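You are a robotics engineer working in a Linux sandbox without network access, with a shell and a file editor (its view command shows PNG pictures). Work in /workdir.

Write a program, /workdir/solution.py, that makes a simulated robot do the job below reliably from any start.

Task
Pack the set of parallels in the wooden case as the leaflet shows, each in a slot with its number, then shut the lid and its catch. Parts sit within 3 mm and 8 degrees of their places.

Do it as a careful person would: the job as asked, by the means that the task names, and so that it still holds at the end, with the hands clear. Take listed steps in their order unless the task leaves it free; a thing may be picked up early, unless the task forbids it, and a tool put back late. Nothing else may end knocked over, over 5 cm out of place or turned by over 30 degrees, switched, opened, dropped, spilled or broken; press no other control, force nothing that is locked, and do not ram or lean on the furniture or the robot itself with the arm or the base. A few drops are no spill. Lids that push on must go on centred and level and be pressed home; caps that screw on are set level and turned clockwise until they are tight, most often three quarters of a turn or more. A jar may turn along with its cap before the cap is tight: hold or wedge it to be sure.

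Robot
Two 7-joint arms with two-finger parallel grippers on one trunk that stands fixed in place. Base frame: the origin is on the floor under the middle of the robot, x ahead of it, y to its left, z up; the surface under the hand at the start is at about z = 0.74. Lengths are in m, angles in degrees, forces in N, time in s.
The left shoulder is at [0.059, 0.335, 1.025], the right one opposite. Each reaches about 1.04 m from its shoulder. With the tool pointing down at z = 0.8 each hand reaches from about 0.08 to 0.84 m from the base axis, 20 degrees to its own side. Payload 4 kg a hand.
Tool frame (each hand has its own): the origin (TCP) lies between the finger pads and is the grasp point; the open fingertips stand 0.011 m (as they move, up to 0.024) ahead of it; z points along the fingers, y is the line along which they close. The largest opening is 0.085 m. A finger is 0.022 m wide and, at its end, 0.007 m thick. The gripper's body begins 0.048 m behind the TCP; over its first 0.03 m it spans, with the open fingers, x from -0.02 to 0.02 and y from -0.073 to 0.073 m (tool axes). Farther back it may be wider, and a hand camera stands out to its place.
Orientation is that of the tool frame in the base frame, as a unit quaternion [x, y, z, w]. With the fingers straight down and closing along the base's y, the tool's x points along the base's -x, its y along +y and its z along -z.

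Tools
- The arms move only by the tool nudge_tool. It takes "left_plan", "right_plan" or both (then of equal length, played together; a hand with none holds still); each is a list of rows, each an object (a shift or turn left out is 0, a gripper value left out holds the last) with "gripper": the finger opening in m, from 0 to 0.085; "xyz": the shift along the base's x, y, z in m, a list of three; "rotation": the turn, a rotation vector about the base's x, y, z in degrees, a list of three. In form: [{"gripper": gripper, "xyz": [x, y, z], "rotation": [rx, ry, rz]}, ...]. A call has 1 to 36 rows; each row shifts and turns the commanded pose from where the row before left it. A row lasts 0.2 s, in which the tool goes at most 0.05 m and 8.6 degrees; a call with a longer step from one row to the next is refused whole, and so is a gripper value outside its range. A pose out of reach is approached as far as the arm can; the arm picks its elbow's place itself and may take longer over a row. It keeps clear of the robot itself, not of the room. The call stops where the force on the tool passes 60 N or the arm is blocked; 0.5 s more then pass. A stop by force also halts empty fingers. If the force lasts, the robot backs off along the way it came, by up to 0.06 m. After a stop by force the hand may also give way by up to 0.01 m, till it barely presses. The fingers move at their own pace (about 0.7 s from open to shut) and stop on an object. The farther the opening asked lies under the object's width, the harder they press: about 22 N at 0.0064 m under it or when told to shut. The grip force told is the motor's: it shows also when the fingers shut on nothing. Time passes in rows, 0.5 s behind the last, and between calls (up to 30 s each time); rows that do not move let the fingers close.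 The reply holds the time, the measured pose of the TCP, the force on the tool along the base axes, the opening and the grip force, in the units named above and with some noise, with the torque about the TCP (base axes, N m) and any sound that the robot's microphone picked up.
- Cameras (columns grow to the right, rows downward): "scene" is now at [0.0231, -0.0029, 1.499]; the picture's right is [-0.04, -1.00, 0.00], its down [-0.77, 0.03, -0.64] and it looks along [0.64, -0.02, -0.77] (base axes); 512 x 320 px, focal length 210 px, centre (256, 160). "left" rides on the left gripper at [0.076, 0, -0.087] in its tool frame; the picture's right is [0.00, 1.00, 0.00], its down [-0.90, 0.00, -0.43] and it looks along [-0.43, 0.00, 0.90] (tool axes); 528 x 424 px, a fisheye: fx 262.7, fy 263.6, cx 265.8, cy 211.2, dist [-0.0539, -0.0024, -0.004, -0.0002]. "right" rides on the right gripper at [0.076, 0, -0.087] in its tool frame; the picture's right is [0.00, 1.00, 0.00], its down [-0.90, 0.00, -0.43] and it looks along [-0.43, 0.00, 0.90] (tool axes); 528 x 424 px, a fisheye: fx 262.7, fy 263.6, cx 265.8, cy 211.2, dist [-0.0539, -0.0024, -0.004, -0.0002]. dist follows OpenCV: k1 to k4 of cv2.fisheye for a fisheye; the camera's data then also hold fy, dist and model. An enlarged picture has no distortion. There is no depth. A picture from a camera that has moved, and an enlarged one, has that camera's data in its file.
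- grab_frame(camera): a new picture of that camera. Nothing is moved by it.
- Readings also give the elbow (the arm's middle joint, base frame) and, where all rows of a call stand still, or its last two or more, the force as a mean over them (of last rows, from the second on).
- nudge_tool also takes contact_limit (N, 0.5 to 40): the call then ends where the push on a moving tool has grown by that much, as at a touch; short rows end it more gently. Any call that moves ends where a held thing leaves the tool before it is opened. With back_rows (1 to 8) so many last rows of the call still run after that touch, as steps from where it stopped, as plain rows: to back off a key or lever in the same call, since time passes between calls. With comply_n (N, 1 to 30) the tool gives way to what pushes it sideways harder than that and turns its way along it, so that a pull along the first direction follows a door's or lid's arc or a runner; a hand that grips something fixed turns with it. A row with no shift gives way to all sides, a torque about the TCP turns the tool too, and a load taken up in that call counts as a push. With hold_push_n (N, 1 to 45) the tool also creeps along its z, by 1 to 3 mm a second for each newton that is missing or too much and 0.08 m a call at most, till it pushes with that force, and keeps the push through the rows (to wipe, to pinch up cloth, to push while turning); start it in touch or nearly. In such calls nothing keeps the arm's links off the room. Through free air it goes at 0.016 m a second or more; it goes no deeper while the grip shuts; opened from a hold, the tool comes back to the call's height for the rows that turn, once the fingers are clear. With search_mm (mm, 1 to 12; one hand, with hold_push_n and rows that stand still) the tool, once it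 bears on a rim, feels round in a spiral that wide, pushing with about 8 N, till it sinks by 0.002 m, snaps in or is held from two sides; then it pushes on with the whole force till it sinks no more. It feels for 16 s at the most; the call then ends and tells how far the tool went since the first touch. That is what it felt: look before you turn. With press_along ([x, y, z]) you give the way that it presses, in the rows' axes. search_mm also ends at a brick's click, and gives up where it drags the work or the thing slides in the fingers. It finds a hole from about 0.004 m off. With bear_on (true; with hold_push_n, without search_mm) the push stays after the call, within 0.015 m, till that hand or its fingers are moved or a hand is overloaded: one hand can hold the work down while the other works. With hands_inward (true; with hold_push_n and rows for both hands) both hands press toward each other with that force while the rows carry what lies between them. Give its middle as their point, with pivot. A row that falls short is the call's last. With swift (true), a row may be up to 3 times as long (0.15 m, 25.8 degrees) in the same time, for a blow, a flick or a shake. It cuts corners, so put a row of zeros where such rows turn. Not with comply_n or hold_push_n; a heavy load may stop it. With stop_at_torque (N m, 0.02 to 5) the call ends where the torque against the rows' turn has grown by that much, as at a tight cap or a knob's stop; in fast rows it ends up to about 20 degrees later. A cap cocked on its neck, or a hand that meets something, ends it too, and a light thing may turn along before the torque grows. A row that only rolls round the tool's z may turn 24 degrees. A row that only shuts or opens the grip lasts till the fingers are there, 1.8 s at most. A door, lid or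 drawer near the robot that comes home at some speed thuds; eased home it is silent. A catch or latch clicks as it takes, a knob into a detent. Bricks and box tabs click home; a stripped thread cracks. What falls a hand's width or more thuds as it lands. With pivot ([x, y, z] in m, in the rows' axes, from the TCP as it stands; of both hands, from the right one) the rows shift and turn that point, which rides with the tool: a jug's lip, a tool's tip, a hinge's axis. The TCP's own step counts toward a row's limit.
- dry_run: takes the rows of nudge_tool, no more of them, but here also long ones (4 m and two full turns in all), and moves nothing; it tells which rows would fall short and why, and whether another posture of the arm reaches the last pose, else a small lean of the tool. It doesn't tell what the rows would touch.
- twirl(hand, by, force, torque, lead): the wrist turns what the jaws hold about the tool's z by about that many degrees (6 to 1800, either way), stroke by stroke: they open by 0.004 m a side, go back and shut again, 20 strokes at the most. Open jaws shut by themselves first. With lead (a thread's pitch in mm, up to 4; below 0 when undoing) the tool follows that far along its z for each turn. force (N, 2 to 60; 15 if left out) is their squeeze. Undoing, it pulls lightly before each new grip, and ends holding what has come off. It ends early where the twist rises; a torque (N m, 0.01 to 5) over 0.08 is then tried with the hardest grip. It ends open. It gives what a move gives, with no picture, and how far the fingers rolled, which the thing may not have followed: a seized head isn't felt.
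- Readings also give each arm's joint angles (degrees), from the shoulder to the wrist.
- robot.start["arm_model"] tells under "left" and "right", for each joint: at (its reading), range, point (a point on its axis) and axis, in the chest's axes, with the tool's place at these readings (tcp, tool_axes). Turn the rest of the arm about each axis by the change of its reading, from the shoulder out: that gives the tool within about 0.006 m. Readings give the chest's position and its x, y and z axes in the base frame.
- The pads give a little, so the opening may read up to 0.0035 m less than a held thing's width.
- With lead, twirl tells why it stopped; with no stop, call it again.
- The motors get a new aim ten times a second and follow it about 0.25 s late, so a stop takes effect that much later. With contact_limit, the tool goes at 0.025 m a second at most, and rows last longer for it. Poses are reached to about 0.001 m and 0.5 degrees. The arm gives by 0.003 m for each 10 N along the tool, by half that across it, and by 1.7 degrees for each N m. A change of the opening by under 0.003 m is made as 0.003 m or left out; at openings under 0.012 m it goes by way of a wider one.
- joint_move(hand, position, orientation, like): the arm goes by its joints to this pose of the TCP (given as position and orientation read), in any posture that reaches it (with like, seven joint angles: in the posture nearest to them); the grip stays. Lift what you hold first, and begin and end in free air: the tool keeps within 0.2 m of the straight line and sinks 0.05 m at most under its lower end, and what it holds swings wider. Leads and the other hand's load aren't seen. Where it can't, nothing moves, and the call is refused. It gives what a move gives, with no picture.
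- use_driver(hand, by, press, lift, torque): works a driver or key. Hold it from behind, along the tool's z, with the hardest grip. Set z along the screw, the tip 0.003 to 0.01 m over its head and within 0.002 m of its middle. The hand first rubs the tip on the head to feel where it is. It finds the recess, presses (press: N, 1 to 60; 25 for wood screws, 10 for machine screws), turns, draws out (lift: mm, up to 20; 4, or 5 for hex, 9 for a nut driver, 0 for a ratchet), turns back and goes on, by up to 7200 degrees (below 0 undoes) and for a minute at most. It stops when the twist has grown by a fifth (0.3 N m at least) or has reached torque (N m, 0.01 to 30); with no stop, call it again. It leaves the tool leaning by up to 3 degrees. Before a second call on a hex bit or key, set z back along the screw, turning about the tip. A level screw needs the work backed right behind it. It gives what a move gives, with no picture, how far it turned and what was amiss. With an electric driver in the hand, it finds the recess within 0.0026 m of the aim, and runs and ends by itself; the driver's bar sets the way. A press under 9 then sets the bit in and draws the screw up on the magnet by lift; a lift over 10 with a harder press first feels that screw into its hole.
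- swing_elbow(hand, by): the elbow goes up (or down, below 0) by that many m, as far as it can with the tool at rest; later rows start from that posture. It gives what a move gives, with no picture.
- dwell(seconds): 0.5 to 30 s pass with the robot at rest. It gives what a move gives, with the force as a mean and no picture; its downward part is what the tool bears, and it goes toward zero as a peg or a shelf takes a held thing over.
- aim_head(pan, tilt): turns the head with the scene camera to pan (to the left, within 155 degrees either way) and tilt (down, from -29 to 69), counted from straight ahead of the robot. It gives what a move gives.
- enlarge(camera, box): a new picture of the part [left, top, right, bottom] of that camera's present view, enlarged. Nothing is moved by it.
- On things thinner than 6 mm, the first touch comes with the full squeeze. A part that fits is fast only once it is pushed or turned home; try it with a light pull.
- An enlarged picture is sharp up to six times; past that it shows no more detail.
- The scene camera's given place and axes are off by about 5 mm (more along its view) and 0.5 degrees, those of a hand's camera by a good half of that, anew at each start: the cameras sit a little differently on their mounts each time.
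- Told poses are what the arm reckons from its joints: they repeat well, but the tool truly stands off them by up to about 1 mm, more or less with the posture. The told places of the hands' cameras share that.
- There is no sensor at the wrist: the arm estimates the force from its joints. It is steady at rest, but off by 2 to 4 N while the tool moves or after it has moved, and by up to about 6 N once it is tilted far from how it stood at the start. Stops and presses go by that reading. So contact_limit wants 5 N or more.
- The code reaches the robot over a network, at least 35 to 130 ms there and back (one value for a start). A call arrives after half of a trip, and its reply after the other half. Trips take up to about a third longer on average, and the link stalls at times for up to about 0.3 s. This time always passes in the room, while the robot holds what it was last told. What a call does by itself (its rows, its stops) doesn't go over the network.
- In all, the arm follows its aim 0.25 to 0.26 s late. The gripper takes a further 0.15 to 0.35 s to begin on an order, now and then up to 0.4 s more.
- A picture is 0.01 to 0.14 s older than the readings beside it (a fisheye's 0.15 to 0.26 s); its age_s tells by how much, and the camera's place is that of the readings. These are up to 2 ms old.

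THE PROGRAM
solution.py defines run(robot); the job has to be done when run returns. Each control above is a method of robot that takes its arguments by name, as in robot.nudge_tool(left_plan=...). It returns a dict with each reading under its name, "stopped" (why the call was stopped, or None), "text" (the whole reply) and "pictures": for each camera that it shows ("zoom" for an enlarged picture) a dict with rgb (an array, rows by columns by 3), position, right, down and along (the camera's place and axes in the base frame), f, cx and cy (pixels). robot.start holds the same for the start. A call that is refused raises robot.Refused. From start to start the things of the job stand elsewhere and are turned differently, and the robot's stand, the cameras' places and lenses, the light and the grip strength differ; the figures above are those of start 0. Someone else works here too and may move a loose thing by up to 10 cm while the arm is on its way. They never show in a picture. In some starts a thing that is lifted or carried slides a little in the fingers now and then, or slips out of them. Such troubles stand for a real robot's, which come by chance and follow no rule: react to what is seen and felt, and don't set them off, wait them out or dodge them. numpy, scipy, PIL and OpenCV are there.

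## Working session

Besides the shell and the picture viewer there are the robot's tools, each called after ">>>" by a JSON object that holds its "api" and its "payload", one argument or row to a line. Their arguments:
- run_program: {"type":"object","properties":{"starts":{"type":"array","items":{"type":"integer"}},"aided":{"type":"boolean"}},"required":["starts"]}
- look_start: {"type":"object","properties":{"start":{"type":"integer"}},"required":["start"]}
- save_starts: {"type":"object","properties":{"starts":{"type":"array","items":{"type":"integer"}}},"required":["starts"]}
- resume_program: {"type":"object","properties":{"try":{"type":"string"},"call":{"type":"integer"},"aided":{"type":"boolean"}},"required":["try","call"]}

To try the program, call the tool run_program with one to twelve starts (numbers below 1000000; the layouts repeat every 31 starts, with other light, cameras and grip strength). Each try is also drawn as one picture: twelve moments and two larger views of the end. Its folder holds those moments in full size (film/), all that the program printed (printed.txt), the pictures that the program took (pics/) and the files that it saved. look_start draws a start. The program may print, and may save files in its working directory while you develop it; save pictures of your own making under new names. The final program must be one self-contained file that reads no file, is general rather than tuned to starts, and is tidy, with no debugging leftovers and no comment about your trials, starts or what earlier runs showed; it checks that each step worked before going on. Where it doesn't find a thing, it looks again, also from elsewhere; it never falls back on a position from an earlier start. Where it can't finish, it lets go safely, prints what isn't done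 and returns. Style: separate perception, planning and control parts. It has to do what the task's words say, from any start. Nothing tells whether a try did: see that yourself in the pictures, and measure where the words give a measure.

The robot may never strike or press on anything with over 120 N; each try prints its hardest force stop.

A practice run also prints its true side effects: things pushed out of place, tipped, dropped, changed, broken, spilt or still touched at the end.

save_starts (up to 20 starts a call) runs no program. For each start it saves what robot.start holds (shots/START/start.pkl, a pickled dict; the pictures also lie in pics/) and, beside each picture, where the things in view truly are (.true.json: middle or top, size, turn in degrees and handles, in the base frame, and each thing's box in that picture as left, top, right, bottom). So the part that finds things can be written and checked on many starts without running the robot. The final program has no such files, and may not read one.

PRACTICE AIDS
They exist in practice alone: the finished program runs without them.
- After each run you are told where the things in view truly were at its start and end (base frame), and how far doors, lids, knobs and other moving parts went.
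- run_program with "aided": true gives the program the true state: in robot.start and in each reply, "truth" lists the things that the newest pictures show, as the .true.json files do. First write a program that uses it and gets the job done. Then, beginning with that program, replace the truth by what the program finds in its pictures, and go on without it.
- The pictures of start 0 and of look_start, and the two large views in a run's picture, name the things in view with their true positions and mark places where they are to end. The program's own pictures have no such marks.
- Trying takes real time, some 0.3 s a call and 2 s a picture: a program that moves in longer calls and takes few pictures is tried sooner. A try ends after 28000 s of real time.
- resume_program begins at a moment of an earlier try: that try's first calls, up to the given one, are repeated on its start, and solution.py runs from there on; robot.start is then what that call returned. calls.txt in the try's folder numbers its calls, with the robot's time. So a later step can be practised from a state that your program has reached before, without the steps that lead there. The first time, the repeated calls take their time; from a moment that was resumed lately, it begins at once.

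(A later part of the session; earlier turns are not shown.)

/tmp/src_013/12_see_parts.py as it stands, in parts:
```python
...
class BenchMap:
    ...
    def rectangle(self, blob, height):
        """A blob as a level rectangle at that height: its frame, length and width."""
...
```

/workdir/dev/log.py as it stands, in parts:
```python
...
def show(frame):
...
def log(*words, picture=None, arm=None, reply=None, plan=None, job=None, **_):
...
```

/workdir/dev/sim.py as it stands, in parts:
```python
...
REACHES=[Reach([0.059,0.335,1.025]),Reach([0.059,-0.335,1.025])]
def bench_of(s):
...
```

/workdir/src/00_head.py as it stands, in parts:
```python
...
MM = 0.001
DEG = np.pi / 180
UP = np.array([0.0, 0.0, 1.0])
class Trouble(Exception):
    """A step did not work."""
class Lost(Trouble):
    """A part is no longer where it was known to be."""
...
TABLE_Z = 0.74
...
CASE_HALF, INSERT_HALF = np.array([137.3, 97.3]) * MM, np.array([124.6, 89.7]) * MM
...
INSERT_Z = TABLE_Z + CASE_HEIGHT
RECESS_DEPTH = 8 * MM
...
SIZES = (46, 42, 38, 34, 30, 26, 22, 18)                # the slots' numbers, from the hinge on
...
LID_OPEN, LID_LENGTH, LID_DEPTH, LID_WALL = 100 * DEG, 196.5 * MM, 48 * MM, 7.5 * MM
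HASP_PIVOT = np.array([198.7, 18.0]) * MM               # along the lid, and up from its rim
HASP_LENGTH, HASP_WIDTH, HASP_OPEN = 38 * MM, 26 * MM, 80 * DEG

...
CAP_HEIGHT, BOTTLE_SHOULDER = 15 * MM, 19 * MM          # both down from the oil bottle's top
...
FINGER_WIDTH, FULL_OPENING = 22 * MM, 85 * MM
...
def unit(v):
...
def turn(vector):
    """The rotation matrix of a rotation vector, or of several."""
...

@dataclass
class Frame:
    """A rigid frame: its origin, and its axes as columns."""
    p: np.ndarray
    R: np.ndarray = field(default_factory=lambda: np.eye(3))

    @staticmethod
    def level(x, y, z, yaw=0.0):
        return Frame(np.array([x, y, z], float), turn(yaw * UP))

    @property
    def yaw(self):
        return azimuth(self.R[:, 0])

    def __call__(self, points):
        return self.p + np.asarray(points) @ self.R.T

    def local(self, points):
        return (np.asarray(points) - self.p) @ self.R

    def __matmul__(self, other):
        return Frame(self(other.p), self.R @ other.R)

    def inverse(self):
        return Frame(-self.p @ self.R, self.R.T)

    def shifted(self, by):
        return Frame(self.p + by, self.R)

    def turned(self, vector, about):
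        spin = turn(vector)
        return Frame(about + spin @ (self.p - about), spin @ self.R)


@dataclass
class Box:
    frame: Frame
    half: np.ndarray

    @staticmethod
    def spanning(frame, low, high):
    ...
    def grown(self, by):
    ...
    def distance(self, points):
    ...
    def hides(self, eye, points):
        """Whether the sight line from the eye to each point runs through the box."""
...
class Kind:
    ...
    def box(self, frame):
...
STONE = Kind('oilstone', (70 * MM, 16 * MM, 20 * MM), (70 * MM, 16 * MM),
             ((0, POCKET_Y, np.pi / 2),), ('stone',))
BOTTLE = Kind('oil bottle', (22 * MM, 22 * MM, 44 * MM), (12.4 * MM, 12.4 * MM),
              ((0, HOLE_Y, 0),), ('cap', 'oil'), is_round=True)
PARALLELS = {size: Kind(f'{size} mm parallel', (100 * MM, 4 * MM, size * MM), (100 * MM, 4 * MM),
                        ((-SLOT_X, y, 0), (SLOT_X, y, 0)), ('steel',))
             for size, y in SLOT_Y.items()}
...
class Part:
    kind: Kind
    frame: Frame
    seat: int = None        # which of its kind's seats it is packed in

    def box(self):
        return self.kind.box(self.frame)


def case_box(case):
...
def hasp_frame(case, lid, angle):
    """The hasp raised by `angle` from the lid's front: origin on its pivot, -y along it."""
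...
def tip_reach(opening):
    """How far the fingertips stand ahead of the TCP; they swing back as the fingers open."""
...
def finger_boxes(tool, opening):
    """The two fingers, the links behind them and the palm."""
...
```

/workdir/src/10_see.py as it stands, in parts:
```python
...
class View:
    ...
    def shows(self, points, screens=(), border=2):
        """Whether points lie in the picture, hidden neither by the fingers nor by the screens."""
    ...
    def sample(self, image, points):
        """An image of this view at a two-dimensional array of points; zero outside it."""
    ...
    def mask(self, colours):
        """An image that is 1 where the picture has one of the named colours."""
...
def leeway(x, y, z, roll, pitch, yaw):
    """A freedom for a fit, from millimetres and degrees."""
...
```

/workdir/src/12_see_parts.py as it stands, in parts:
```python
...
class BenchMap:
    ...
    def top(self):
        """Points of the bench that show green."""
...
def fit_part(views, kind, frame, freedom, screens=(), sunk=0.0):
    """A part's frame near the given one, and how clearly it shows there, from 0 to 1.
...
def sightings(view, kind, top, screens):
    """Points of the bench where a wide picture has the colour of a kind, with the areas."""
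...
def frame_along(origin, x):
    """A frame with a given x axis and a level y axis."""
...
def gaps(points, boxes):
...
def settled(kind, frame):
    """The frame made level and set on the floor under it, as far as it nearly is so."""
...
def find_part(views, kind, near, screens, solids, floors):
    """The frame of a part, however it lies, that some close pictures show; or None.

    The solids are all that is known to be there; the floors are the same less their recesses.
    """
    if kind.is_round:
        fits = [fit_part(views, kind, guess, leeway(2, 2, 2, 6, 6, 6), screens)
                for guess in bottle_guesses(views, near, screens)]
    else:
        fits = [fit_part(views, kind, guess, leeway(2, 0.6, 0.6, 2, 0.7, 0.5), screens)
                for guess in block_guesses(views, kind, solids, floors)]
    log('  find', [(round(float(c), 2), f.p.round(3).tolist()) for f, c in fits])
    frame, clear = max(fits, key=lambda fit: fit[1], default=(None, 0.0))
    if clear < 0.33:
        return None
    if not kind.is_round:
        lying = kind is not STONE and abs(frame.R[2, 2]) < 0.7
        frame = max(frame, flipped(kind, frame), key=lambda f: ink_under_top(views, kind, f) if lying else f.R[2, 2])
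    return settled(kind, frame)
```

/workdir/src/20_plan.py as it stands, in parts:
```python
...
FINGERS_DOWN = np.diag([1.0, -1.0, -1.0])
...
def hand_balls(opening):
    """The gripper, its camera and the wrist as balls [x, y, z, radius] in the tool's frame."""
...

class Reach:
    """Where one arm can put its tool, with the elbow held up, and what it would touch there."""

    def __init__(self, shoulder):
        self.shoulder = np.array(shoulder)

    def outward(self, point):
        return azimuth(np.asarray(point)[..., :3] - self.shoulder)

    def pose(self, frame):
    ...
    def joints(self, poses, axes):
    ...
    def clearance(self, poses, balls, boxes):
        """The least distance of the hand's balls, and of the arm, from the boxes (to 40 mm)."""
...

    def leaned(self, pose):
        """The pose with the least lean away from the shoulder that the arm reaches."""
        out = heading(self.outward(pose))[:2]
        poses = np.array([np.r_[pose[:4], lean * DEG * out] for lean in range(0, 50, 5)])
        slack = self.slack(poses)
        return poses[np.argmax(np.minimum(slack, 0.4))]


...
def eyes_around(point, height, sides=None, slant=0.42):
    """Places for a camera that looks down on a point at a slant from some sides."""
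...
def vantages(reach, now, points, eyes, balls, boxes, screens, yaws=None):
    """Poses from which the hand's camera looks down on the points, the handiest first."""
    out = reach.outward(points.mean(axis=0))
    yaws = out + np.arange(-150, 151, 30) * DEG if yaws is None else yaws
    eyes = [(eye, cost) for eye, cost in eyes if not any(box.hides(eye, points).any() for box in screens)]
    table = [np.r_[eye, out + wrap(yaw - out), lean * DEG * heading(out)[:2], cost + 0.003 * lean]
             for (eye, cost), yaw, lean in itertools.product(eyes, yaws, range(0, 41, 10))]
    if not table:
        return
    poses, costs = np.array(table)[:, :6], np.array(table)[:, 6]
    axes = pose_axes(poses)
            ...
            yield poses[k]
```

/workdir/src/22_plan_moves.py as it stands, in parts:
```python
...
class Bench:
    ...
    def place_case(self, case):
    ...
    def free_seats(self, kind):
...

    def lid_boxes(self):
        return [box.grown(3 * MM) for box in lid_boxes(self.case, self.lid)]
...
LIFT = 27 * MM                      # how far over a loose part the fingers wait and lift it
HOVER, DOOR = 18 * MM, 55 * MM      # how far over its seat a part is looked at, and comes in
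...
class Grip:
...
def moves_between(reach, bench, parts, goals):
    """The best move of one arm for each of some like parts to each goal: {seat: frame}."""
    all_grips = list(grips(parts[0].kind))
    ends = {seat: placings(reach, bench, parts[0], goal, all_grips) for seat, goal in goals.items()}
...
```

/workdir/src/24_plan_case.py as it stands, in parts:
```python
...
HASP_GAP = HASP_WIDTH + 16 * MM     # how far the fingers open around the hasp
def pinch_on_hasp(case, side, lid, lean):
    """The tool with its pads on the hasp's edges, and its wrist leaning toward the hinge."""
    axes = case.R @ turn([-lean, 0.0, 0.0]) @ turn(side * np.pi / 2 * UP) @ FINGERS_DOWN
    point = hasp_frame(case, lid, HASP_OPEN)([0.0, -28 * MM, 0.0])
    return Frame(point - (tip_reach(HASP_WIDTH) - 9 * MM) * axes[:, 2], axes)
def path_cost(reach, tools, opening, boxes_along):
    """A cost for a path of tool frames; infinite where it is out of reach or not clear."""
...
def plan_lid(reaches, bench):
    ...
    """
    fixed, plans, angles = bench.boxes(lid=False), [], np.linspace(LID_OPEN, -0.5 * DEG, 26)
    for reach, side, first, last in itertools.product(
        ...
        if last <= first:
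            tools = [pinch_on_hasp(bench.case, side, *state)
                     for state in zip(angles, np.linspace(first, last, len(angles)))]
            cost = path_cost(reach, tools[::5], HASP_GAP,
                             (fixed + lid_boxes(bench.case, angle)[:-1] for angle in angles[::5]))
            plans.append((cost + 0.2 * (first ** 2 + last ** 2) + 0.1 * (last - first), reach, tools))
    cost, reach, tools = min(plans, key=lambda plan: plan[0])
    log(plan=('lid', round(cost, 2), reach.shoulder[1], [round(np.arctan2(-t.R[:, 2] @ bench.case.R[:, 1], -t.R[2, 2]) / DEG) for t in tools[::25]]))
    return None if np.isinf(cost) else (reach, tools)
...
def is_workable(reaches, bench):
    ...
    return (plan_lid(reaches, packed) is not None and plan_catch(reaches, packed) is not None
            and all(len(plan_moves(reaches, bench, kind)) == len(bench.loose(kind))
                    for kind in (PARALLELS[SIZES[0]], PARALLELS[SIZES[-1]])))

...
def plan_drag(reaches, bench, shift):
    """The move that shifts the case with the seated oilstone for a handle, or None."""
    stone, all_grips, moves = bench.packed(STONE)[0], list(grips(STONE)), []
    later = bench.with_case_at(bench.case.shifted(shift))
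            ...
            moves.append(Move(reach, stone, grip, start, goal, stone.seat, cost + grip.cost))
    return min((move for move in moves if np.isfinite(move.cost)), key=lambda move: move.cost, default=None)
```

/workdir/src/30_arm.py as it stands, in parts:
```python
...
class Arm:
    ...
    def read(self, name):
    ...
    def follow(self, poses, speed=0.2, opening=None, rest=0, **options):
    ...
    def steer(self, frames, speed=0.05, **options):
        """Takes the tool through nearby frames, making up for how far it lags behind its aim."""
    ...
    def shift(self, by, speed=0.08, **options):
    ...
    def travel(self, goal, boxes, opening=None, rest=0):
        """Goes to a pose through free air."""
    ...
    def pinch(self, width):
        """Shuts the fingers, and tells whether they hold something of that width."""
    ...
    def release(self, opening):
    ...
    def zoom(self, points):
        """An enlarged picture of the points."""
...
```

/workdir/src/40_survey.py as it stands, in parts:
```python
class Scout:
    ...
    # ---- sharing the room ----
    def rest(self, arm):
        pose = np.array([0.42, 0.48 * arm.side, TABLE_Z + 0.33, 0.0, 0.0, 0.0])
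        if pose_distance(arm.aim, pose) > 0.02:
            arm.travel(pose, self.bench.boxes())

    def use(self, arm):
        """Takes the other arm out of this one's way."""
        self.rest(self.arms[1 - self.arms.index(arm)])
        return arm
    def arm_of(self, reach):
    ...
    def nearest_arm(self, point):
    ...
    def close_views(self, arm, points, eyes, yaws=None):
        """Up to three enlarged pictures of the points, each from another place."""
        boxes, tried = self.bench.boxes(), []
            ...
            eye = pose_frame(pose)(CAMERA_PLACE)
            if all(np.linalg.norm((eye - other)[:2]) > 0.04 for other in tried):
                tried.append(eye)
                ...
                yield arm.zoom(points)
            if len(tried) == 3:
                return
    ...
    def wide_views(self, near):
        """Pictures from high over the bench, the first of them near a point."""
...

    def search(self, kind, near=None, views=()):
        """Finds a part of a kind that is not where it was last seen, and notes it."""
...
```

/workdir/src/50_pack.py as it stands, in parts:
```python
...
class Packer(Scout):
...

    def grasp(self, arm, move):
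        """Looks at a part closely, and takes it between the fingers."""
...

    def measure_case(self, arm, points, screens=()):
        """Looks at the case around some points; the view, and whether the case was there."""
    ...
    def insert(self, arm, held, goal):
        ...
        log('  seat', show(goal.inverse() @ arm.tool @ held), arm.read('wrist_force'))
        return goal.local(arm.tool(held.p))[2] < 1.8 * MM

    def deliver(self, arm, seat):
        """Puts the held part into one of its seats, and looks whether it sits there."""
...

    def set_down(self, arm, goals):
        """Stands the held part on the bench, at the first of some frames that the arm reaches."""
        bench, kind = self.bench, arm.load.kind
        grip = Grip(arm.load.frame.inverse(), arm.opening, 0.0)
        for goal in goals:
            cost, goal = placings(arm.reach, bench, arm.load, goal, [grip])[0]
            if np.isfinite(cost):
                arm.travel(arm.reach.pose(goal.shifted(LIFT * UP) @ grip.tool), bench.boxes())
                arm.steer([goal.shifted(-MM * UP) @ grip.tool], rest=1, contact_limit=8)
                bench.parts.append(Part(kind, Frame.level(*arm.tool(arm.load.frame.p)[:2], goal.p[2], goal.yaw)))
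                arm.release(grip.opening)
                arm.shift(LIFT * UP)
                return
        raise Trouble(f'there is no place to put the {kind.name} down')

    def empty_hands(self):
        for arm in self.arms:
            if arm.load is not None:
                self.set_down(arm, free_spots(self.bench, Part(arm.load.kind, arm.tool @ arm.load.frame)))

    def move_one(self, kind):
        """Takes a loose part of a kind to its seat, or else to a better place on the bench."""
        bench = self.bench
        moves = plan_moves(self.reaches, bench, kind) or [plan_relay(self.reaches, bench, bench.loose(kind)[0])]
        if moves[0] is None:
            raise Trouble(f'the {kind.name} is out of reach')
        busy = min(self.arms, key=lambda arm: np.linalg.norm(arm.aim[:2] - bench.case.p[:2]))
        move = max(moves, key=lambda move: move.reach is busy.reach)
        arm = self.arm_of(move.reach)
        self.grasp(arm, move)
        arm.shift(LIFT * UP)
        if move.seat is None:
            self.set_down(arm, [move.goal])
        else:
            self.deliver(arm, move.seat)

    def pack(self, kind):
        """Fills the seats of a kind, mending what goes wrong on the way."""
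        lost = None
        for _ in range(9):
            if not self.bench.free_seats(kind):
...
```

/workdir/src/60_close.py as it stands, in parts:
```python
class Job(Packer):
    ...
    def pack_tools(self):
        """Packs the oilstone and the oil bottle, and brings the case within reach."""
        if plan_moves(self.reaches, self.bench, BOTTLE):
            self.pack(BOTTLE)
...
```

```bash
cd /workdir; python3 - <<'E'
def sub(p,*pairs):
    s=open(p).read()
    for a,b in zip(pairs[::2],pairs[1::2]):
        assert a in s,(p,a)
        s=s.replace(a,b)
    open(p,'w').write(s)
sub('src/00_head.py',"""    seat: int = None        # which of its kind's seats it is packed in
""","""    seat: int = None        # which of its kind's seats it is packed in
    astray: bool = False    # whether it had to be searched for
""","HASP_LENGTH, HASP_WIDTH, HASP_OPEN = 38 * MM, 26 * MM, 80 * DEG","HASP_LENGTH, HASP_WIDTH = 38 * MM, 26 * MM\nHASP_OPEN, HASP_STOP = 80 * DEG, 100 * DEG")
sub('src/12_see_parts.py',"leeway(2, 2, 2, 6, 6, 6)","leeway(2, 2, 3, 6, 6, 6)",
"""    frame, clear = max(fits, key=lambda fit: fit[1], default=(None, 0.0))
""","""    if kind is STONE:
        fits = [fit for fit in fits if np.mean([view.sample(view.mask(kind.colours), kind.box(fit[0]).points(8 * MM)[None])
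                                                for view in views]) > 0.3]
    frame, clear = max(fits, key=lambda fit: fit[1], default=(None, 0.0))
""")
sub('src/20_plan.py',"""    eyes = [(eye, cost) for eye, cost in eyes if not any(box.hides(eye, points).any() for box in screens)]
""","""    marks = np.vstack([points, points.mean(axis=0) + 0.3 * (points - points.mean(axis=0))])
    hidden = [np.any([box.hides(eye, marks) for box in screens], axis=0) for eye, _ in eyes]
    eyes = [(eye, cost + lost.mean()) for (eye, cost), lost in zip(eyes, hidden) if lost[len(points):].mean() < 0.3]
""","""class Reach:
""","""def ways_out(tools, distances):
    \"\"\"Shifts that draw each tool off what it has between its fingers, as steeply as can be.\"\"\"
    across = np.array([tool.R[:, 1] for tool in tools])
    return unit(UP + 1e-9 - across * across[:, 2:])[:, None] * np.array(distances)[:, None]


class Reach:
""","""    def leaned(self, pose):""","""    def boxes(self, tool, opening):
        \"\"\"The arm with its tool at a frame, as boxes for the other arm to keep clear of.\"\"\"
        (elbow,), (wrist,) = self.joints(tool.p[None], tool.R[None])
        spans = np.array([[[-42, -72, -135], [42, 72, -80]], [[40, -22, -132], [106, 22, -78]],
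                          [[-48, -52, -360], [73, 52, -135]]]) * MM
        limbs = [Box(frame_along((elbow + end) / 2, unit(end - elbow)),
                     np.array([np.linalg.norm(end - elbow) / 2, 0, 0]) + 55 * MM)
                 for end in (wrist, self.shoulder)]
        return finger_boxes(tool, opening) + [Box.spanning(tool, *span) for span in spans] + limbs

    def leaned(self, pose):""")

p='src/22_plan_moves.py'; s=open(p).read()
s=s.replace('''    def lid_boxes(self):''','''    def note(self, kind, frame):
        """Adds a part that was searched for; it may have come to rest in its seat."""
        for seat in self.free_seats(kind):
            place = self.case @ kind.seat(seat)
            ends = np.outer([-0.5, 0.5], [0, 0, 0] if kind.is_round else [kind.size[0], 0, 0])
            misses = [np.abs(like(ends) - place(ends)).max() for like in like_frames(kind, frame)]
            if min(misses) < 2 * MM and frame.R[2, 2] > np.cos(6 * DEG):
                return self.parts.append(Part(kind, place, seat))
        self.parts.append(Part(kind, frame, astray=True))

    def lid_boxes(self):''')
a=s.index('@dataclass\nclass Move'); 
s=s[:a]+'''@dataclass
class Move:
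    reach: Reach
    part: Part
    grip: Grip
    start: Frame                    # the part's frame, turned the way in which it is gripped
    goal: Frame
    seat: int
    cost: float
    onward: 'Move' = None           # how the other arm takes the part over at the goal


def cheapest(moves):
    return min((move for move in moves if np.isfinite(move.cost)), key=lambda move: move.cost, default=None)


def pinches(face, width, depth, leans, offsets, cost=0.0):
    """Grips on a face of a part, whose z points out; the tool leans in the plane of its pads."""
    for lean, offset in itertools.product(np.array(leans) * DEG, offsets):
        axes = turn([0.0, -lean, 0.0]) @ FINGERS_DOWN
        corner = FINGER_WIDTH / 2 * abs(np.sin(lean))
        tip = np.array([offset, 0.0, max(-12 * MM, corner - depth)])
        yield Grip(face @ Frame(tip - tip_reach(width) * axes[:, 2], axes), width,
                   cost + (lean / (30 * DEG)) ** 2 * (1 if lean > 0 else 3) + (offset / (45 * MM)) ** 2)


def offsets_along(kind):
    return [0.0] if kind.is_round else np.array([0, -0.16, 0.16, -0.32, 0.32, -0.44, 0.44]) * kind.size[0]


def top_grips(kind, leans=range(-20, 41, 10), offsets=(0.0,)):
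    """Grips in which a part can be put into its seat."""
    depth = CAP_HEIGHT - 3 * MM if kind.is_round else kind.height - RECESS_DEPTH - 1.5 * MM
    grips = list(pinches(Frame(np.zeros(3)), kind.top[1], depth, leans, offsets))
    if kind is STONE:
        grips += pinches(Frame.level(0, 0, 0, np.pi / 2), kind.top[0], depth, leans, [0.0], 0.4)
    return grips


def all_top_grips(kind):
    return top_grips(kind, range(-50, 51, 10), offsets_along(kind))


def side_grips(kind):
    """Grips on a part that lies on its side."""
    _, thickness, height = kind.size
    if kind.is_round:
        face = Frame(np.array([0, thickness / 2, 11 * MM - height]), np.eye(3)[:, [2, 0, 1]])
        face, width, depth = face.shifted([0, -6 * MM, 0]), thickness, 14 * MM
    else:
        face = Frame(np.array([0, thickness / 2, -height / 2]), turn([-np.pi / 2, 0.0, 0.0]))
        width, depth = height, thickness - 0.7 * MM
    leans = (0, -10, 10) if depth < 5 * MM else (0, -15, 15, 30)
    return [grip for yaw in (0, np.pi)
            for grip in pinches(face @ Frame.level(0, 0, 0, yaw), width, depth, leans, offsets_along(kind))]


def like_frames(kind, frame):
    """The frames in which a part looks just as it does in this one."""
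    return [frame @ Frame.level(0, 0, 0, a * DEG) for a in range(0, 360, 30 if kind.is_round else 180)]


def rate(reach, tools, shifts, balls, boxes):
    """A cost for each tool frame; infinite where the arm can't make all the shifts from it."""
    poses = np.array([reach.pose(tool) for tool in tools])
    paths = poses[:, None] + np.concatenate([shifts, 0 * shifts], axis=-1)
    slack = reach.slack(paths.reshape(-1, 6)).reshape(len(tools), -1).min(axis=1)
    costs = np.full(len(tools), np.inf)
    usable = np.flatnonzero((slack > -0.1) & (np.linalg.norm(poses[:, 4:], axis=1) < 70 * DEG))
    if len(usable):
        room = np.min([reach.clearance(poses, balls, boxes) for poses in paths[usable].swapaxes(0, 1)], 0)
        cost = 0.5 * np.exp(-slack[usable] / 0.4) + np.exp(-np.maximum(room, 0) / (4 * MM))
        wound = np.abs(poses[usable, 3] - reach.outward(poses[usable]))
        costs[usable] = np.where(room > 0, cost + 0.04 * wound, np.inf)
    return costs


def best_turns(reach, kind, frame, grips, boxes, shifts=None):
    """For each grip the cheapest of a frame's likes, as (cost, frame)."""
    frames, best = like_frames(kind, frame), []
    for _, group in itertools.groupby(grips, key=lambda grip: grip.width):
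        group = list(group)
        tools = [like @ grip.tool for grip in group for like in frames]
        ways = ways_out(tools, [0, 15 * MM, 30 * MM]) if shifts is None else shifts
        costs = rate(reach, tools, ways, hand_balls(group[0].opening), boxes).reshape(len(group), -1)
        best += [(row.min(), frames[row.argmin()]) for row in costs]
    return best


def takings(reach, bench, part, grips):
    return best_turns(reach, part.kind, part.frame, grips, bench.boxes(without=part))


def door_shift(case, goal):
    """From a seat to where the hand is free to rise, out from under the open lid."""
    return case.R @ np.array([0.0, min(0.0, 48 * MM - case.local(goal.p)[1]), DOOR])


def placings(reach, bench, part, goal, grips):
    door = door_shift(bench.case, goal) if case_box(bench.case).distance(goal.p) < 0.04 else DOOR * UP
    shifts = np.array([0 * UP, HOVER * UP, (HOVER * UP + door) / 2, door])
    return best_turns(reach, part.kind, goal, grips, bench.boxes(without=part), shifts)


def moves_between(reach, bench, parts, goals, grips):
    """The best move of one arm for each of some like parts to each goal: {seat: frame}."""
    ends = {seat: placings(reach, bench, parts[0], goal, grips) for seat, goal in goals.items()}
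    for part in parts:
        starts = takings(reach, bench, part, grips)
        far = abs(part.frame.p[1] - reach.shoulder[1])
        for seat, end in ends.items():
            move = cheapest(Move(reach, part, grip, start, goal, seat, grip.cost + take + place + far)
                            for grip, (take, start), (place, goal) in zip(grips, starts, end))
            if move is not None:
                yield move


def seat_goals(bench, kind):
    return {seat: bench.case @ kind.seat(seat) for seat in bench.free_seats(kind)}


def plan_moves(reaches, bench, parts, grips):
    """The cheapest moves that bring some like parts, or one of them, into free seats."""
    goals = seat_goals(bench, parts[0].kind)
    moves = [move for reach in reaches for move in moves_between(reach, bench, parts, goals, grips)]
    for count in range(min(len(parts), len(goals)), 0, -1):
        sets = [some for some in itertools.combinations(moves, count)
                if len({move.part for move in some}) == len({move.seat for move in some}) == count]
        if sets:
            return list(min(sets, key=lambda some: sum(move.cost for move in some)))
    return []


def go_straight(reaches, bench, kind):
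    """Whether all loose parts of a kind can be brought straight to their seats."""
    parts = bench.loose(kind)
    return not parts or len(plan_moves(reaches, bench, parts, top_grips(kind))) == len(parts)


def free_spots(bench, part, lying=False):
    """Frames in which to stand or lay a part on the bench, the handiest first."""
    boxes, kind = bench.boxes(without=part)[1:], part.kind
    spots = np.array([[x, y, TABLE_Z + 10 * MM]
                      for x in np.arange(0.42, 0.8, 0.04) for y in np.arange(-0.48, 0.49, 0.04)])
    spots = spots[(bench.top.distance(spots) < -55 * MM) & (gaps(spots, boxes) > 65 * MM)]
    spots = sorted(spots, key=lambda p: np.linalg.norm(p - part.frame.p) + 2 * abs(p[0] - 0.5))
    rest = Frame(kind.size[1] / 2 * UP, turn([np.pi / 2, 0.0, 0.0])) if lying else Frame(kind.height * UP)
    return [Frame.level(*spot[:2], TABLE_Z, yaw * DEG) @ rest for spot in spots for yaw in (0, 90, 180, 270)]


def plan_relay(reaches, bench, part):
    """A move to a free place on the bench, for a part that can't go straight into the case."""
    grips = all_top_grips(part.kind)
    able = [reach for reach in reaches if np.isfinite(min(cost for cost, _ in takings(reach, bench, part, grips)))]
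    for goal in free_spots(bench, part)[:24] if able else []:
        later = replace(bench, parts=[p for p in bench.parts if p is not part] + [Part(part.kind, goal)])
        if plan_moves(reaches, later, later.parts[-1:], top_grips(part.kind)):
            move = cheapest(m for reach in able for m in moves_between(reach, bench, [part], {None: goal}, grips))
            if move is not None:
                return move
    return None


def meeting_frames(bench, part):
    """Frames in the air for a part that one hand holds by its side and the other by its top."""
    places = [[x, y, TABLE_Z + z] for x in (0.44, 0.52, 0.6) for y in (-0.2, -0.1, 0, 0.1, 0.2)
              for z in (0.1, 0.15, 0.22, 0.3, 0.38)]
    places = np.array(places)[gaps(np.array(places), bench.boxes(without=part)) > 75 * MM]
    return [Frame.level(*place, yaw * DEG) @ Frame(np.zeros(3), turn([45 * DEG, 0.0, 0.0]))
            for place in places for yaw in (-60, -30, 0, 30, 60, 120, 150, 180, 210, 240)]


def plan_onward(taker, bench, move):
    """The same move ended in the air, with the way in which another arm takes over there."""
    part, kind, boxes = move.part, move.part.kind, bench.boxes(without=move.part)
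    frames, grips = meeting_frames(bench, part), top_grips(kind, [0, 20], offsets_along(kind)[:5])
    ends = {seat: placings(taker, bench, part, goal, grips) for seat, goal in seat_goals(bench, kind).items()}

    def costs(reach, grip):
        tools = [frame @ grip.tool for frame in frames]
        return rate(reach, tools, ways_out(tools, [0, 40 * MM]), hand_balls(grip.opening), boxes)

    back = replace(grips[0], tool=Frame.level(0, 0, 0, np.pi) @ grips[0].tool)
    rough = (costs(move.reach, move.grip) + np.minimum(costs(taker, grips[0]), costs(taker, back))
             + [3 * (frame.p[2] - TABLE_Z) + np.linalg.norm(frame.p - part.frame.p) for frame in frames])
    for k in np.argsort(rough)[:min(6, np.isfinite(rough).sum())]:
        giver = move.reach.boxes(frames[k] @ move.grip.tool, move.grip.opening)
        starts = best_turns(taker, kind, frames[k], grips, boxes + giver)
        onward = cheapest(Move(taker, part, grip, start, goal, seat, grip.cost + 2 * take + place)
                          for seat, end in ends.items()
                          for grip, (take, start), (place, goal) in zip(grips, starts, end))
        if onward is not None:
            return replace(move, goal=frames[k], cost=move.cost + rough[k] + onward.cost, onward=onward)
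    return None


def plan_handover(reaches, bench, part):
    """A move that rights a lying part: one hand lifts it, and the other takes it by its top."""
    grips, plans = side_grips(part.kind), []
    for giver, taker in (reaches, reaches[::-1]):
        moves = [Move(giver, part, grip, start, None, None, grip.cost + cost)
                 for grip, (cost, start) in zip(grips, takings(giver, bench, part, grips)) if np.isfinite(cost)]
        plans += [plan_onward(taker, bench, move) for move in sorted(moves, key=lambda move: move.cost)[:4]]
    return cheapest(plan for plan in plans if plan is not None)


def plan_next(reaches, bench, kind):
    """Moves, any of which may be the next, toward packing a kind; stray parts come first."""
    loose = bench.loose(kind)
    for parts in [[part] for part in loose if part.astray] + [[part for part in loose if not part.astray]]:
        for grips in (top_grips(kind), all_top_grips(kind)) if parts else ():
            moves = plan_moves(reaches, bench, parts, grips)
            if moves:
                return moves
        for part, plan in itertools.product(parts, (plan_relay, plan_handover)):
            move = plan(reaches, bench, part)
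            if move is not None:
                return [move]
    raise Trouble(f'the {kind.name} is out of reach')


'''
open(p,'w').write(s)

sub('src/24_plan_case.py',"point = hasp_frame(case, lid, HASP_OPEN)([0.0, -28 * MM, 0.0])","point = hasp_frame(case, lid, min(HASP_OPEN + (LID_OPEN - lid) / 2, HASP_STOP))([0.0, -28 * MM, 0.0])",
"fixed, plans, angles = bench.boxes(lid=False), [], np.linspace(LID_OPEN, -0.5 * DEG, 26)","fixed, plans = bench.boxes(lid=False), []\n    angles = np.r_[np.linspace(LID_OPEN, 8 * DEG, 25), np.linspace(7, -1, 26) * DEG]",
"""            tools = [pinch_on_hasp(bench.case, side, *state)
                     for state in zip(angles, np.linspace(first, last, len(angles)))]
            cost = path_cost(reach, tools[::5], HASP_GAP,
                             (fixed + lid_boxes(bench.case, angle)[:-1] for angle in angles[::5]))
            plans.append((cost + 0.2 * (first ** 2 + last ** 2) + 0.1 * (last - first), reach, tools))
    cost, reach, tools = min(plans, key=lambda plan: plan[0])
""","""            states = np.c_[angles, last + (first - last) * angles / LID_OPEN]
            some = states[[0, 5, 10, 15, 20, 25, 47]]
            cost = path_cost(reach, [pinch_on_hasp(bench.case, side, *state) for state in some], HASP_GAP,
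                             (fixed + lid_boxes(bench.case, angle)[:-1] for angle, _ in some))
            plans.append((cost + 0.2 * (first ** 2 + last ** 2) + 0.1 * (last - first), reach, side, states))
    cost, reach, side, states = min(plans, key=lambda plan: plan[0])
    tools = [pinch_on_hasp(bench.case, side, *state) for state in states]
""","for t in tools[::25]]","for t in tools[::50]]",
"""            and all(len(plan_moves(reaches, bench, kind)) == len(bench.loose(kind))
                    for kind in (PARALLELS[SIZES[0]], PARALLELS[SIZES[-1]])))""","""            and all(go_straight(reaches, bench, PARALLELS[size]) for size in (SIZES[0], SIZES[-1])))""",
"list(grips(STONE))","top_grips(STONE)",
"    return min((move for move in moves if np.isfinite(move.cost)), key=lambda move: move.cost, default=None)","    return cheapest(moves)",
"all_grips","grips")

sub('src/40_survey.py','''    def rest(self, arm):''','''    def other(self, arm):
        return self.arms[1 - self.arms.index(arm)]

    def boxes_for(self, arm):
        """All that an arm must keep clear of, the other arm with its load too."""
        other = self.other(arm)
        load = [] if other.load is None else [other.load.kind.box(other.tool @ other.load.frame)]
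        return self.bench.boxes() + other.reach.boxes(other.tool, other.opening) + load

    def rest(self, arm):''',"            arm.travel(pose, self.bench.boxes())","            arm.travel(pose, self.boxes_for(arm))",
"self.rest(self.arms[1 - self.arms.index(arm)])","self.rest(self.other(arm))",
'"""Up to three enlarged','"""Up to four enlarged',"> 0.04 for other in tried","> 0.055 for other in tried","if len(tried) == 3:","if len(tried) == 4:")
p='src/40_survey.py'; s=open(p).read()
a=s.index('    def search(')
s=s[:a]+'''    def likely_places(self, kind, near, views):
        """Points near which a part may be: where it was lost, and where its colour shows."""
        bench = self.bench
        if near is not None:
            yield near
        screens = bench.screens() + ([] if kind in (STONE, BOTTLE) else [case_box(bench.case).grown(5 * MM)])
        for some in itertools.chain([views], ([view] for view in self.wide_views(bench.case.p if near is None else near))):
            spots = [spot for view in some for spot in sightings(view, kind, bench.top, screens)]
            log('SPOTS', kind.name, [(p[:2].round(3).tolist(), round(a * 1e6)) for p, a in spots])
            yield from (point for point, _ in sorted(spots, key=lambda spot: -spot[1])[:2])
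        yield from bench.case(rectangle(*INSERT_HALF / 2))

    def search(self, kind, near=None, views=()):
        """Finds a part of a kind that is not where it was last seen, and notes it."""
        tried = []
        for point in self.likely_places(kind, near, views):
            if all(np.linalg.norm((point - other)[:2]) > 0.03 for other in tried):
                tried.append(point)
                if self.examine(kind, np.r_[point[:2], INSERT_Z]):
                    return
        raise Trouble(f'the {kind.name} was not found')

    def examine(self, kind, point):
        """Looks for a part near a point from several sides, and notes it if it is there."""
        bench, points = self.bench, Box(Frame(point), np.array([0.09, 0.09, 0.0])).points()
        arm, views = self.nearest_arm(point), []
        for arm in (arm, self.other(arm)):
            if len(views) < 3:
                views += self.close_views(arm, points, eyes_around(point, 0.2))
        frame = len(views) > 1 and find_part(views, kind, point, bench.screens(), bench.boxes(), bench.boxes(sunk=RECESS_DEPTH))
        log('FOUND', kind.name, 'near', point[:2], len(views), frame and (frame.p, frame.R[2].round(2), round(frame.yaw / DEG)))
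        if frame:
            bench.note(kind, frame)
        return bool(frame)


'''
open(p,'w').write(s)

p='src/50_pack.py'; s=open(p).read()
a=s.index('    def grasp('); b=s.index('    def measure_case')
s=s[:a]+'''    def grasp(self, arm, move, in_air=False):
        """Looks at a part closely, and takes it between the fingers; the way to draw it out."""
        bench, grip, kind = self.bench, move.grip, move.part.kind
        out = ways_out([move.start @ grip.tool], [LIFT])[0, 0]
        arm.travel(arm.reach.pose(move.start.shifted(out) @ grip.tool), self.boxes_for(arm), grip.opening, rest=2)
        view = arm.zoom(kind.box(move.start).grown(9 * MM).points())
        if in_air:
            giver = self.other(arm)
            screens, freedom = finger_boxes(giver.tool, giver.opening), leeway(1.5, 1.5, 1.5, 1.5, 1.5, 1.5)
        else:
            bench.parts.remove(move.part)
            screens, freedom = bench.screens(), leeway(2, 1.5, 0.3, 0, 0.1, 1)
        frame, clear = fit_part([view], kind, move.start, freedom, screens)
        log('TAKE', kind.name, arm.hand, show(move.start.inverse() @ frame), round(clear, 2), 'cost', round(move.cost, 2), 'grip', show(grip.tool)[:3])
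        if clear < 0.3:
            raise Lost(kind, move.start.p, 'is not where it was')
        if not in_air:
            frame.p[2] = move.start.p[2]
        tool = frame @ grip.tool
        reached = arm.steer([tool.shifted(2 * out / 3), tool], contact_limit=12, rest=1)
        held = grip.tool.inverse()
        held = held.shifted(((arm.tool.inverse() @ frame).p - held.p) * [1, 0, 1])
        if not (reached and arm.pinch(grip.width)):
            arm.release(grip.opening)
            arm.shift(out)
            raise Lost(kind, frame.p, 'did not come between the fingers')
        arm.load = Part(kind, held)
        return out

    def hand_over(self, giver, move):
        """Holds a part out, and lets the other arm take it; returns that arm."""
        taker, onward = self.other(giver), move.onward
        giver.travel(giver.reach.pose(move.goal @ move.grip.tool), self.bench.boxes(), rest=2)
        start = giver.tool @ giver.load.frame @ move.goal.inverse() @ onward.start
        try:
            self.grasp(taker, replace(onward, start=start), in_air=True)
        except Lost as trouble:
            giver.follow([giver.aim])
            raise Trouble(trouble)
        giver.release(move.grip.opening)
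        giver.shift(-40 * MM * giver.tool.R[:, 2])
        return self.use(taker)

'''+s[b:]
a=s.index('    def set_down(')
s=s[:a]+'''    def set_down(self, arm, goals):
        """Puts the held part on the bench, at the first of some frames that the arm reaches."""
        bench, kind = self.bench, arm.load.kind
        grip = Grip(arm.load.frame.inverse(), arm.opening, 0.0)
        for goal in goals:
            cost, goal = placings(arm.reach, bench, arm.load, goal, [grip])[0]
            if np.isfinite(cost):
                self.use(arm).travel(arm.reach.pose(goal.shifted(LIFT * UP) @ grip.tool), bench.boxes())
                arm.steer([goal.shifted(-MM * UP) @ grip.tool], rest=1, contact_limit=8)
                bench.note(kind, settled(kind, arm.tool @ arm.load.frame))
                arm.release(grip.opening)
                arm.shift(LIFT * UP)
                return
        raise Trouble(f'there is no place to put the {kind.name} down')

    def empty_hands(self):
        for arm in self.arms:
            if arm.load is not None:
                lying = abs(arm.load.frame.R[2, 2]) < 0.55
                part = Part(arm.load.kind, arm.tool @ arm.load.frame)
                self.set_down(arm, free_spots(self.bench, part, lying))

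    def move_one(self, kind):
        """Takes a loose part of a kind to its seat, or else to a better place on the bench."""
        busy = min(self.arms, key=lambda arm: np.linalg.norm(arm.aim[:2] - self.bench.case.p[:2]))
        move = max(plan_next(self.reaches, self.bench, kind), key=lambda move: move.reach is busy.reach)
        arm = self.arm_of(move.reach)
        arm.shift(self.grasp(arm, move))
        if move.onward is not None:
            self.deliver(self.hand_over(arm, move), move.onward.seat)
        elif move.seat is not None:
            self.deliver(arm, move.seat)
        else:
            self.set_down(arm, [move.goal])

    def pack(self, kind):
        """Fills the seats of a kind, mending what goes wrong on the way."""
        bench, lost = self.bench, None
        for _ in range(10):
            if not bench.free_seats(kind):
                return
            try:
                self.empty_hands()
                if lost is not None or not bench.loose(kind):
                    point, lost = lost, None
                    self.search(kind, point)
                else:
                    self.move_one(kind)
            except Trouble as trouble:
                print(f'Trying again: {trouble}.')
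                log('TROUBLE', trouble)
                lost = trouble.point if isinstance(trouble, Lost) else None
        raise Trouble(f'the {kind.name} could not be packed')


'''
s=s.replace("[2] < 1.8 * MM","[2] < 2.6 * MM")
open(p,'w').write(s)
sub('src/60_close.py',"if plan_moves(self.reaches, self.bench, BOTTLE):","if go_straight(self.reaches, self.bench, BOTTLE):")
E
cat > /tmp/t23.py <<'E'
exec(open('/workdir/dev/sim.py').read())
rng=np.random.default_rng(int(sys.argv[1]))
for i in range(12):
    s=int(rng.integers(31)); b=bench_of(s)
    b.place_case(b.case.shifted(np.array([min(0,0.66-b.case.p[0]),0,0])))
    kind=[PARALLELS[46],PARALLELS[22],BOTTLE,STONE][i%4]
    b.parts=[p for p in b.parts if p.kind is not kind]
    while True:
        f=Frame.level(rng.uniform(.45,.75),rng.uniform(-.3,.3),TABLE_Z if i<8 else INSERT_Z,rng.uniform(0,7))@Frame(kind.size[1]/2*UP,turn([np.pi/2,0,0]))
        if gaps(kind.box(f).points(0.01),b.boxes()[1:]).min()>-1e-6 and (i<8 or np.abs(b.case.local(kind.box(f).points())[:,:2]/CASE_HALF).max()<1): break
    b.note(kind,f); t=time.time()
    try:
        m=plan_next(REACHES,b,kind)[0]; o=m.onward
        print(s,kind.name,f.p.round(2),m.reach.shoulder[1],round(m.cost,1),np.round(show(m.grip.tool)[:3]),m.goal.p.round(2),round(m.goal.yaw/DEG),o and (round(o.cost,1),show(o.grip.tool)[:3]),round(time.time()-t,1))
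    except Trouble as e: print(s,kind.name,f.p.round(2),e,round(gaps(kind.box(f).points(0.01),b.boxes(without=b.parts[-1])[1:]).min(),3),round(time.time()-t,1))
E
export OMP_NUM_THREADS=1; dev/build.sh dev/log.py; (python3 /tmp/t23.py 0 > /tmp/o0 2>&1 & python3 /tmp/t23.py 1 > /tmp/o1 2>&1; wait); cat /tmp/o0 /tmp/o1 | sed 's/np.float64//g; s/ \+/ /g'
```

```text
2199 solution.py
ATTR? arm shape 986
26 46 mm parallel [ 0.53 -0.28 0.74] -0.335 2.6 [ 32. 20. -23.] [ 0.52 -0.2 0.84] 150 ((0.6), [16.0, 0.0, 11.93]) 2.4
19 22 mm parallel [0.46 0.14 0.74] -0.335 2.7 [ 16. 22. -11.] [0.44 0.2 0.84] 120 ((1.4), [32.0, 0.0, 11.93]) 1.8
2 oil bottle [ 0.61 -0.12 0.75] -0.335 1.2 [ 0. 17. -33.] [ 0.6 -0.1 0.89] 180 ((0.1), [0.0, 0.0, 11.99]) 1.9
26 oilstone [ 0.46 -0.23 0.75] -0.335 1.7 [ 0. 20. -10.] [ 0.52 -0.2 0.84] 180 ((0.8), [0.0, 0.0, 5.6]) 2.9
16 46 mm parallel [0.74 0.11 0.74] the 46 mm parallel is out of reach 0.012 0.1
20 22 mm parallel [ 0.63 -0.1 0.74] the 22 mm parallel is out of reach 0.007 0.2
10 oil bottle [0.52 0.07 0.75] 0.335 1.1 [ 0. 17. -33.] [0.6 0.2 0.84] 0 ((0.2), [0.0, 0.0, 11.99]) 2.9
27 oilstone [ 0.71 -0.26 0.75] -0.335 2.0 [-11. 20. -10.] [ 0.44 -0.2 0.84] -120 ((0.9), [0.0, 0.0, 5.6]) 1.3
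17 46 mm parallel [0.62 0.06 0.77] -0.335 2.1 [-20. 22. -23.] [ 0.52 -0.1 0.84] 150 ((0.6), [-16.0, 0.0, 11.93]) 2.3
4 22 mm parallel [ 0.68 -0.11 0.77] 0.335 3.0 [ 20. 24. -11.] [ 0.6 -0.1 0.89] 0 ((1.0), [-16.0, 0.0, 11.93]) 1.3
15 oil bottle [0.65 0.13 0.78] 0.335 1.2 [ 0. 17. -33.] [0.6 0.1 0.89] 0 ((0.2), [0.0, 0.0, 11.99]) 1.5
26 oilstone [ 0.47 -0. 0.78] -0.335 1.8 [ 0. 20. -10.] [ 0.52 -0.2 0.84] 180 ((0.8), [0.0, 0.0, 5.6]) 3.2
14 46 mm parallel [ 0.49 -0.06 0.74] the 46 mm parallel is out of reach 0.012 0.3
15 22 mm parallel [0.45 0.09 0.74] the 22 mm parallel is out of reach 0.012 0.2
12 oil bottle [ 0.53 -0.17 0.75] -0.335 2.8 [-15. 0. 13.] [0.6 0.04 0.8 ] 83 None 0.1
25 oilstone [0.59 0.24 0.75] 0.335 2.8 [ 0. 20. -10.] [0.44 0.2 0.84] -60 ((1.5), [0.0, 0.0, 5.6]) 0.4
17 46 mm parallel [0.46 0.1 0.74] -0.335 2.3 [-20. 22. -23.] [ 0.44 -0.1 0.84] 180 ((0.7), [-16.0, 0.0, 11.93]) 2.7
18 22 mm parallel [ 0.66 -0.19 0.74] the 22 mm parallel is out of reach 0.016 0.2
15 oil bottle [ 0.53 -0.05 0.75] -0.335 6.2 [15. 0. 13.] [0.55 0.13 0.8 ] -57 None 0.1
0 oilstone [0.64 0.19 0.75] 0.335 2.0 [ 0. 20. -10.] [0.44 0.2 0.84] -60 ((1.0), [0.0, 0.0, 5.6]) 1.4
29 46 mm parallel [ 0.64 -0.08 0.77] 0.335 2.0 [-20. 22. -23.] [0.6 0.2 0.84] 0 ((0.7), [16.0, 0.0, 11.93]) 2.3
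16 22 mm parallel [ 0.62 -0.07 0.77] 0.335 2.3 [-20. 24. -11.] [ 0.52 -0.1 0.84] -30 ((1.0), [16.0, 0.0, 11.93]) 2.7
17 oil bottle [0.71 0.14 0.78] 0.335 2.1 [ -0. 17. -27.] [ 0.52 -0.1 0.84] 0 ((0.8), [-8.2, 0.0, 14.3]) 0.8
18 oilstone [0.68 0.02 0.78] -0.335 4.2 [ -0. -12. 8.] [0.64 0.01 0.78] -91 None 0.1
```

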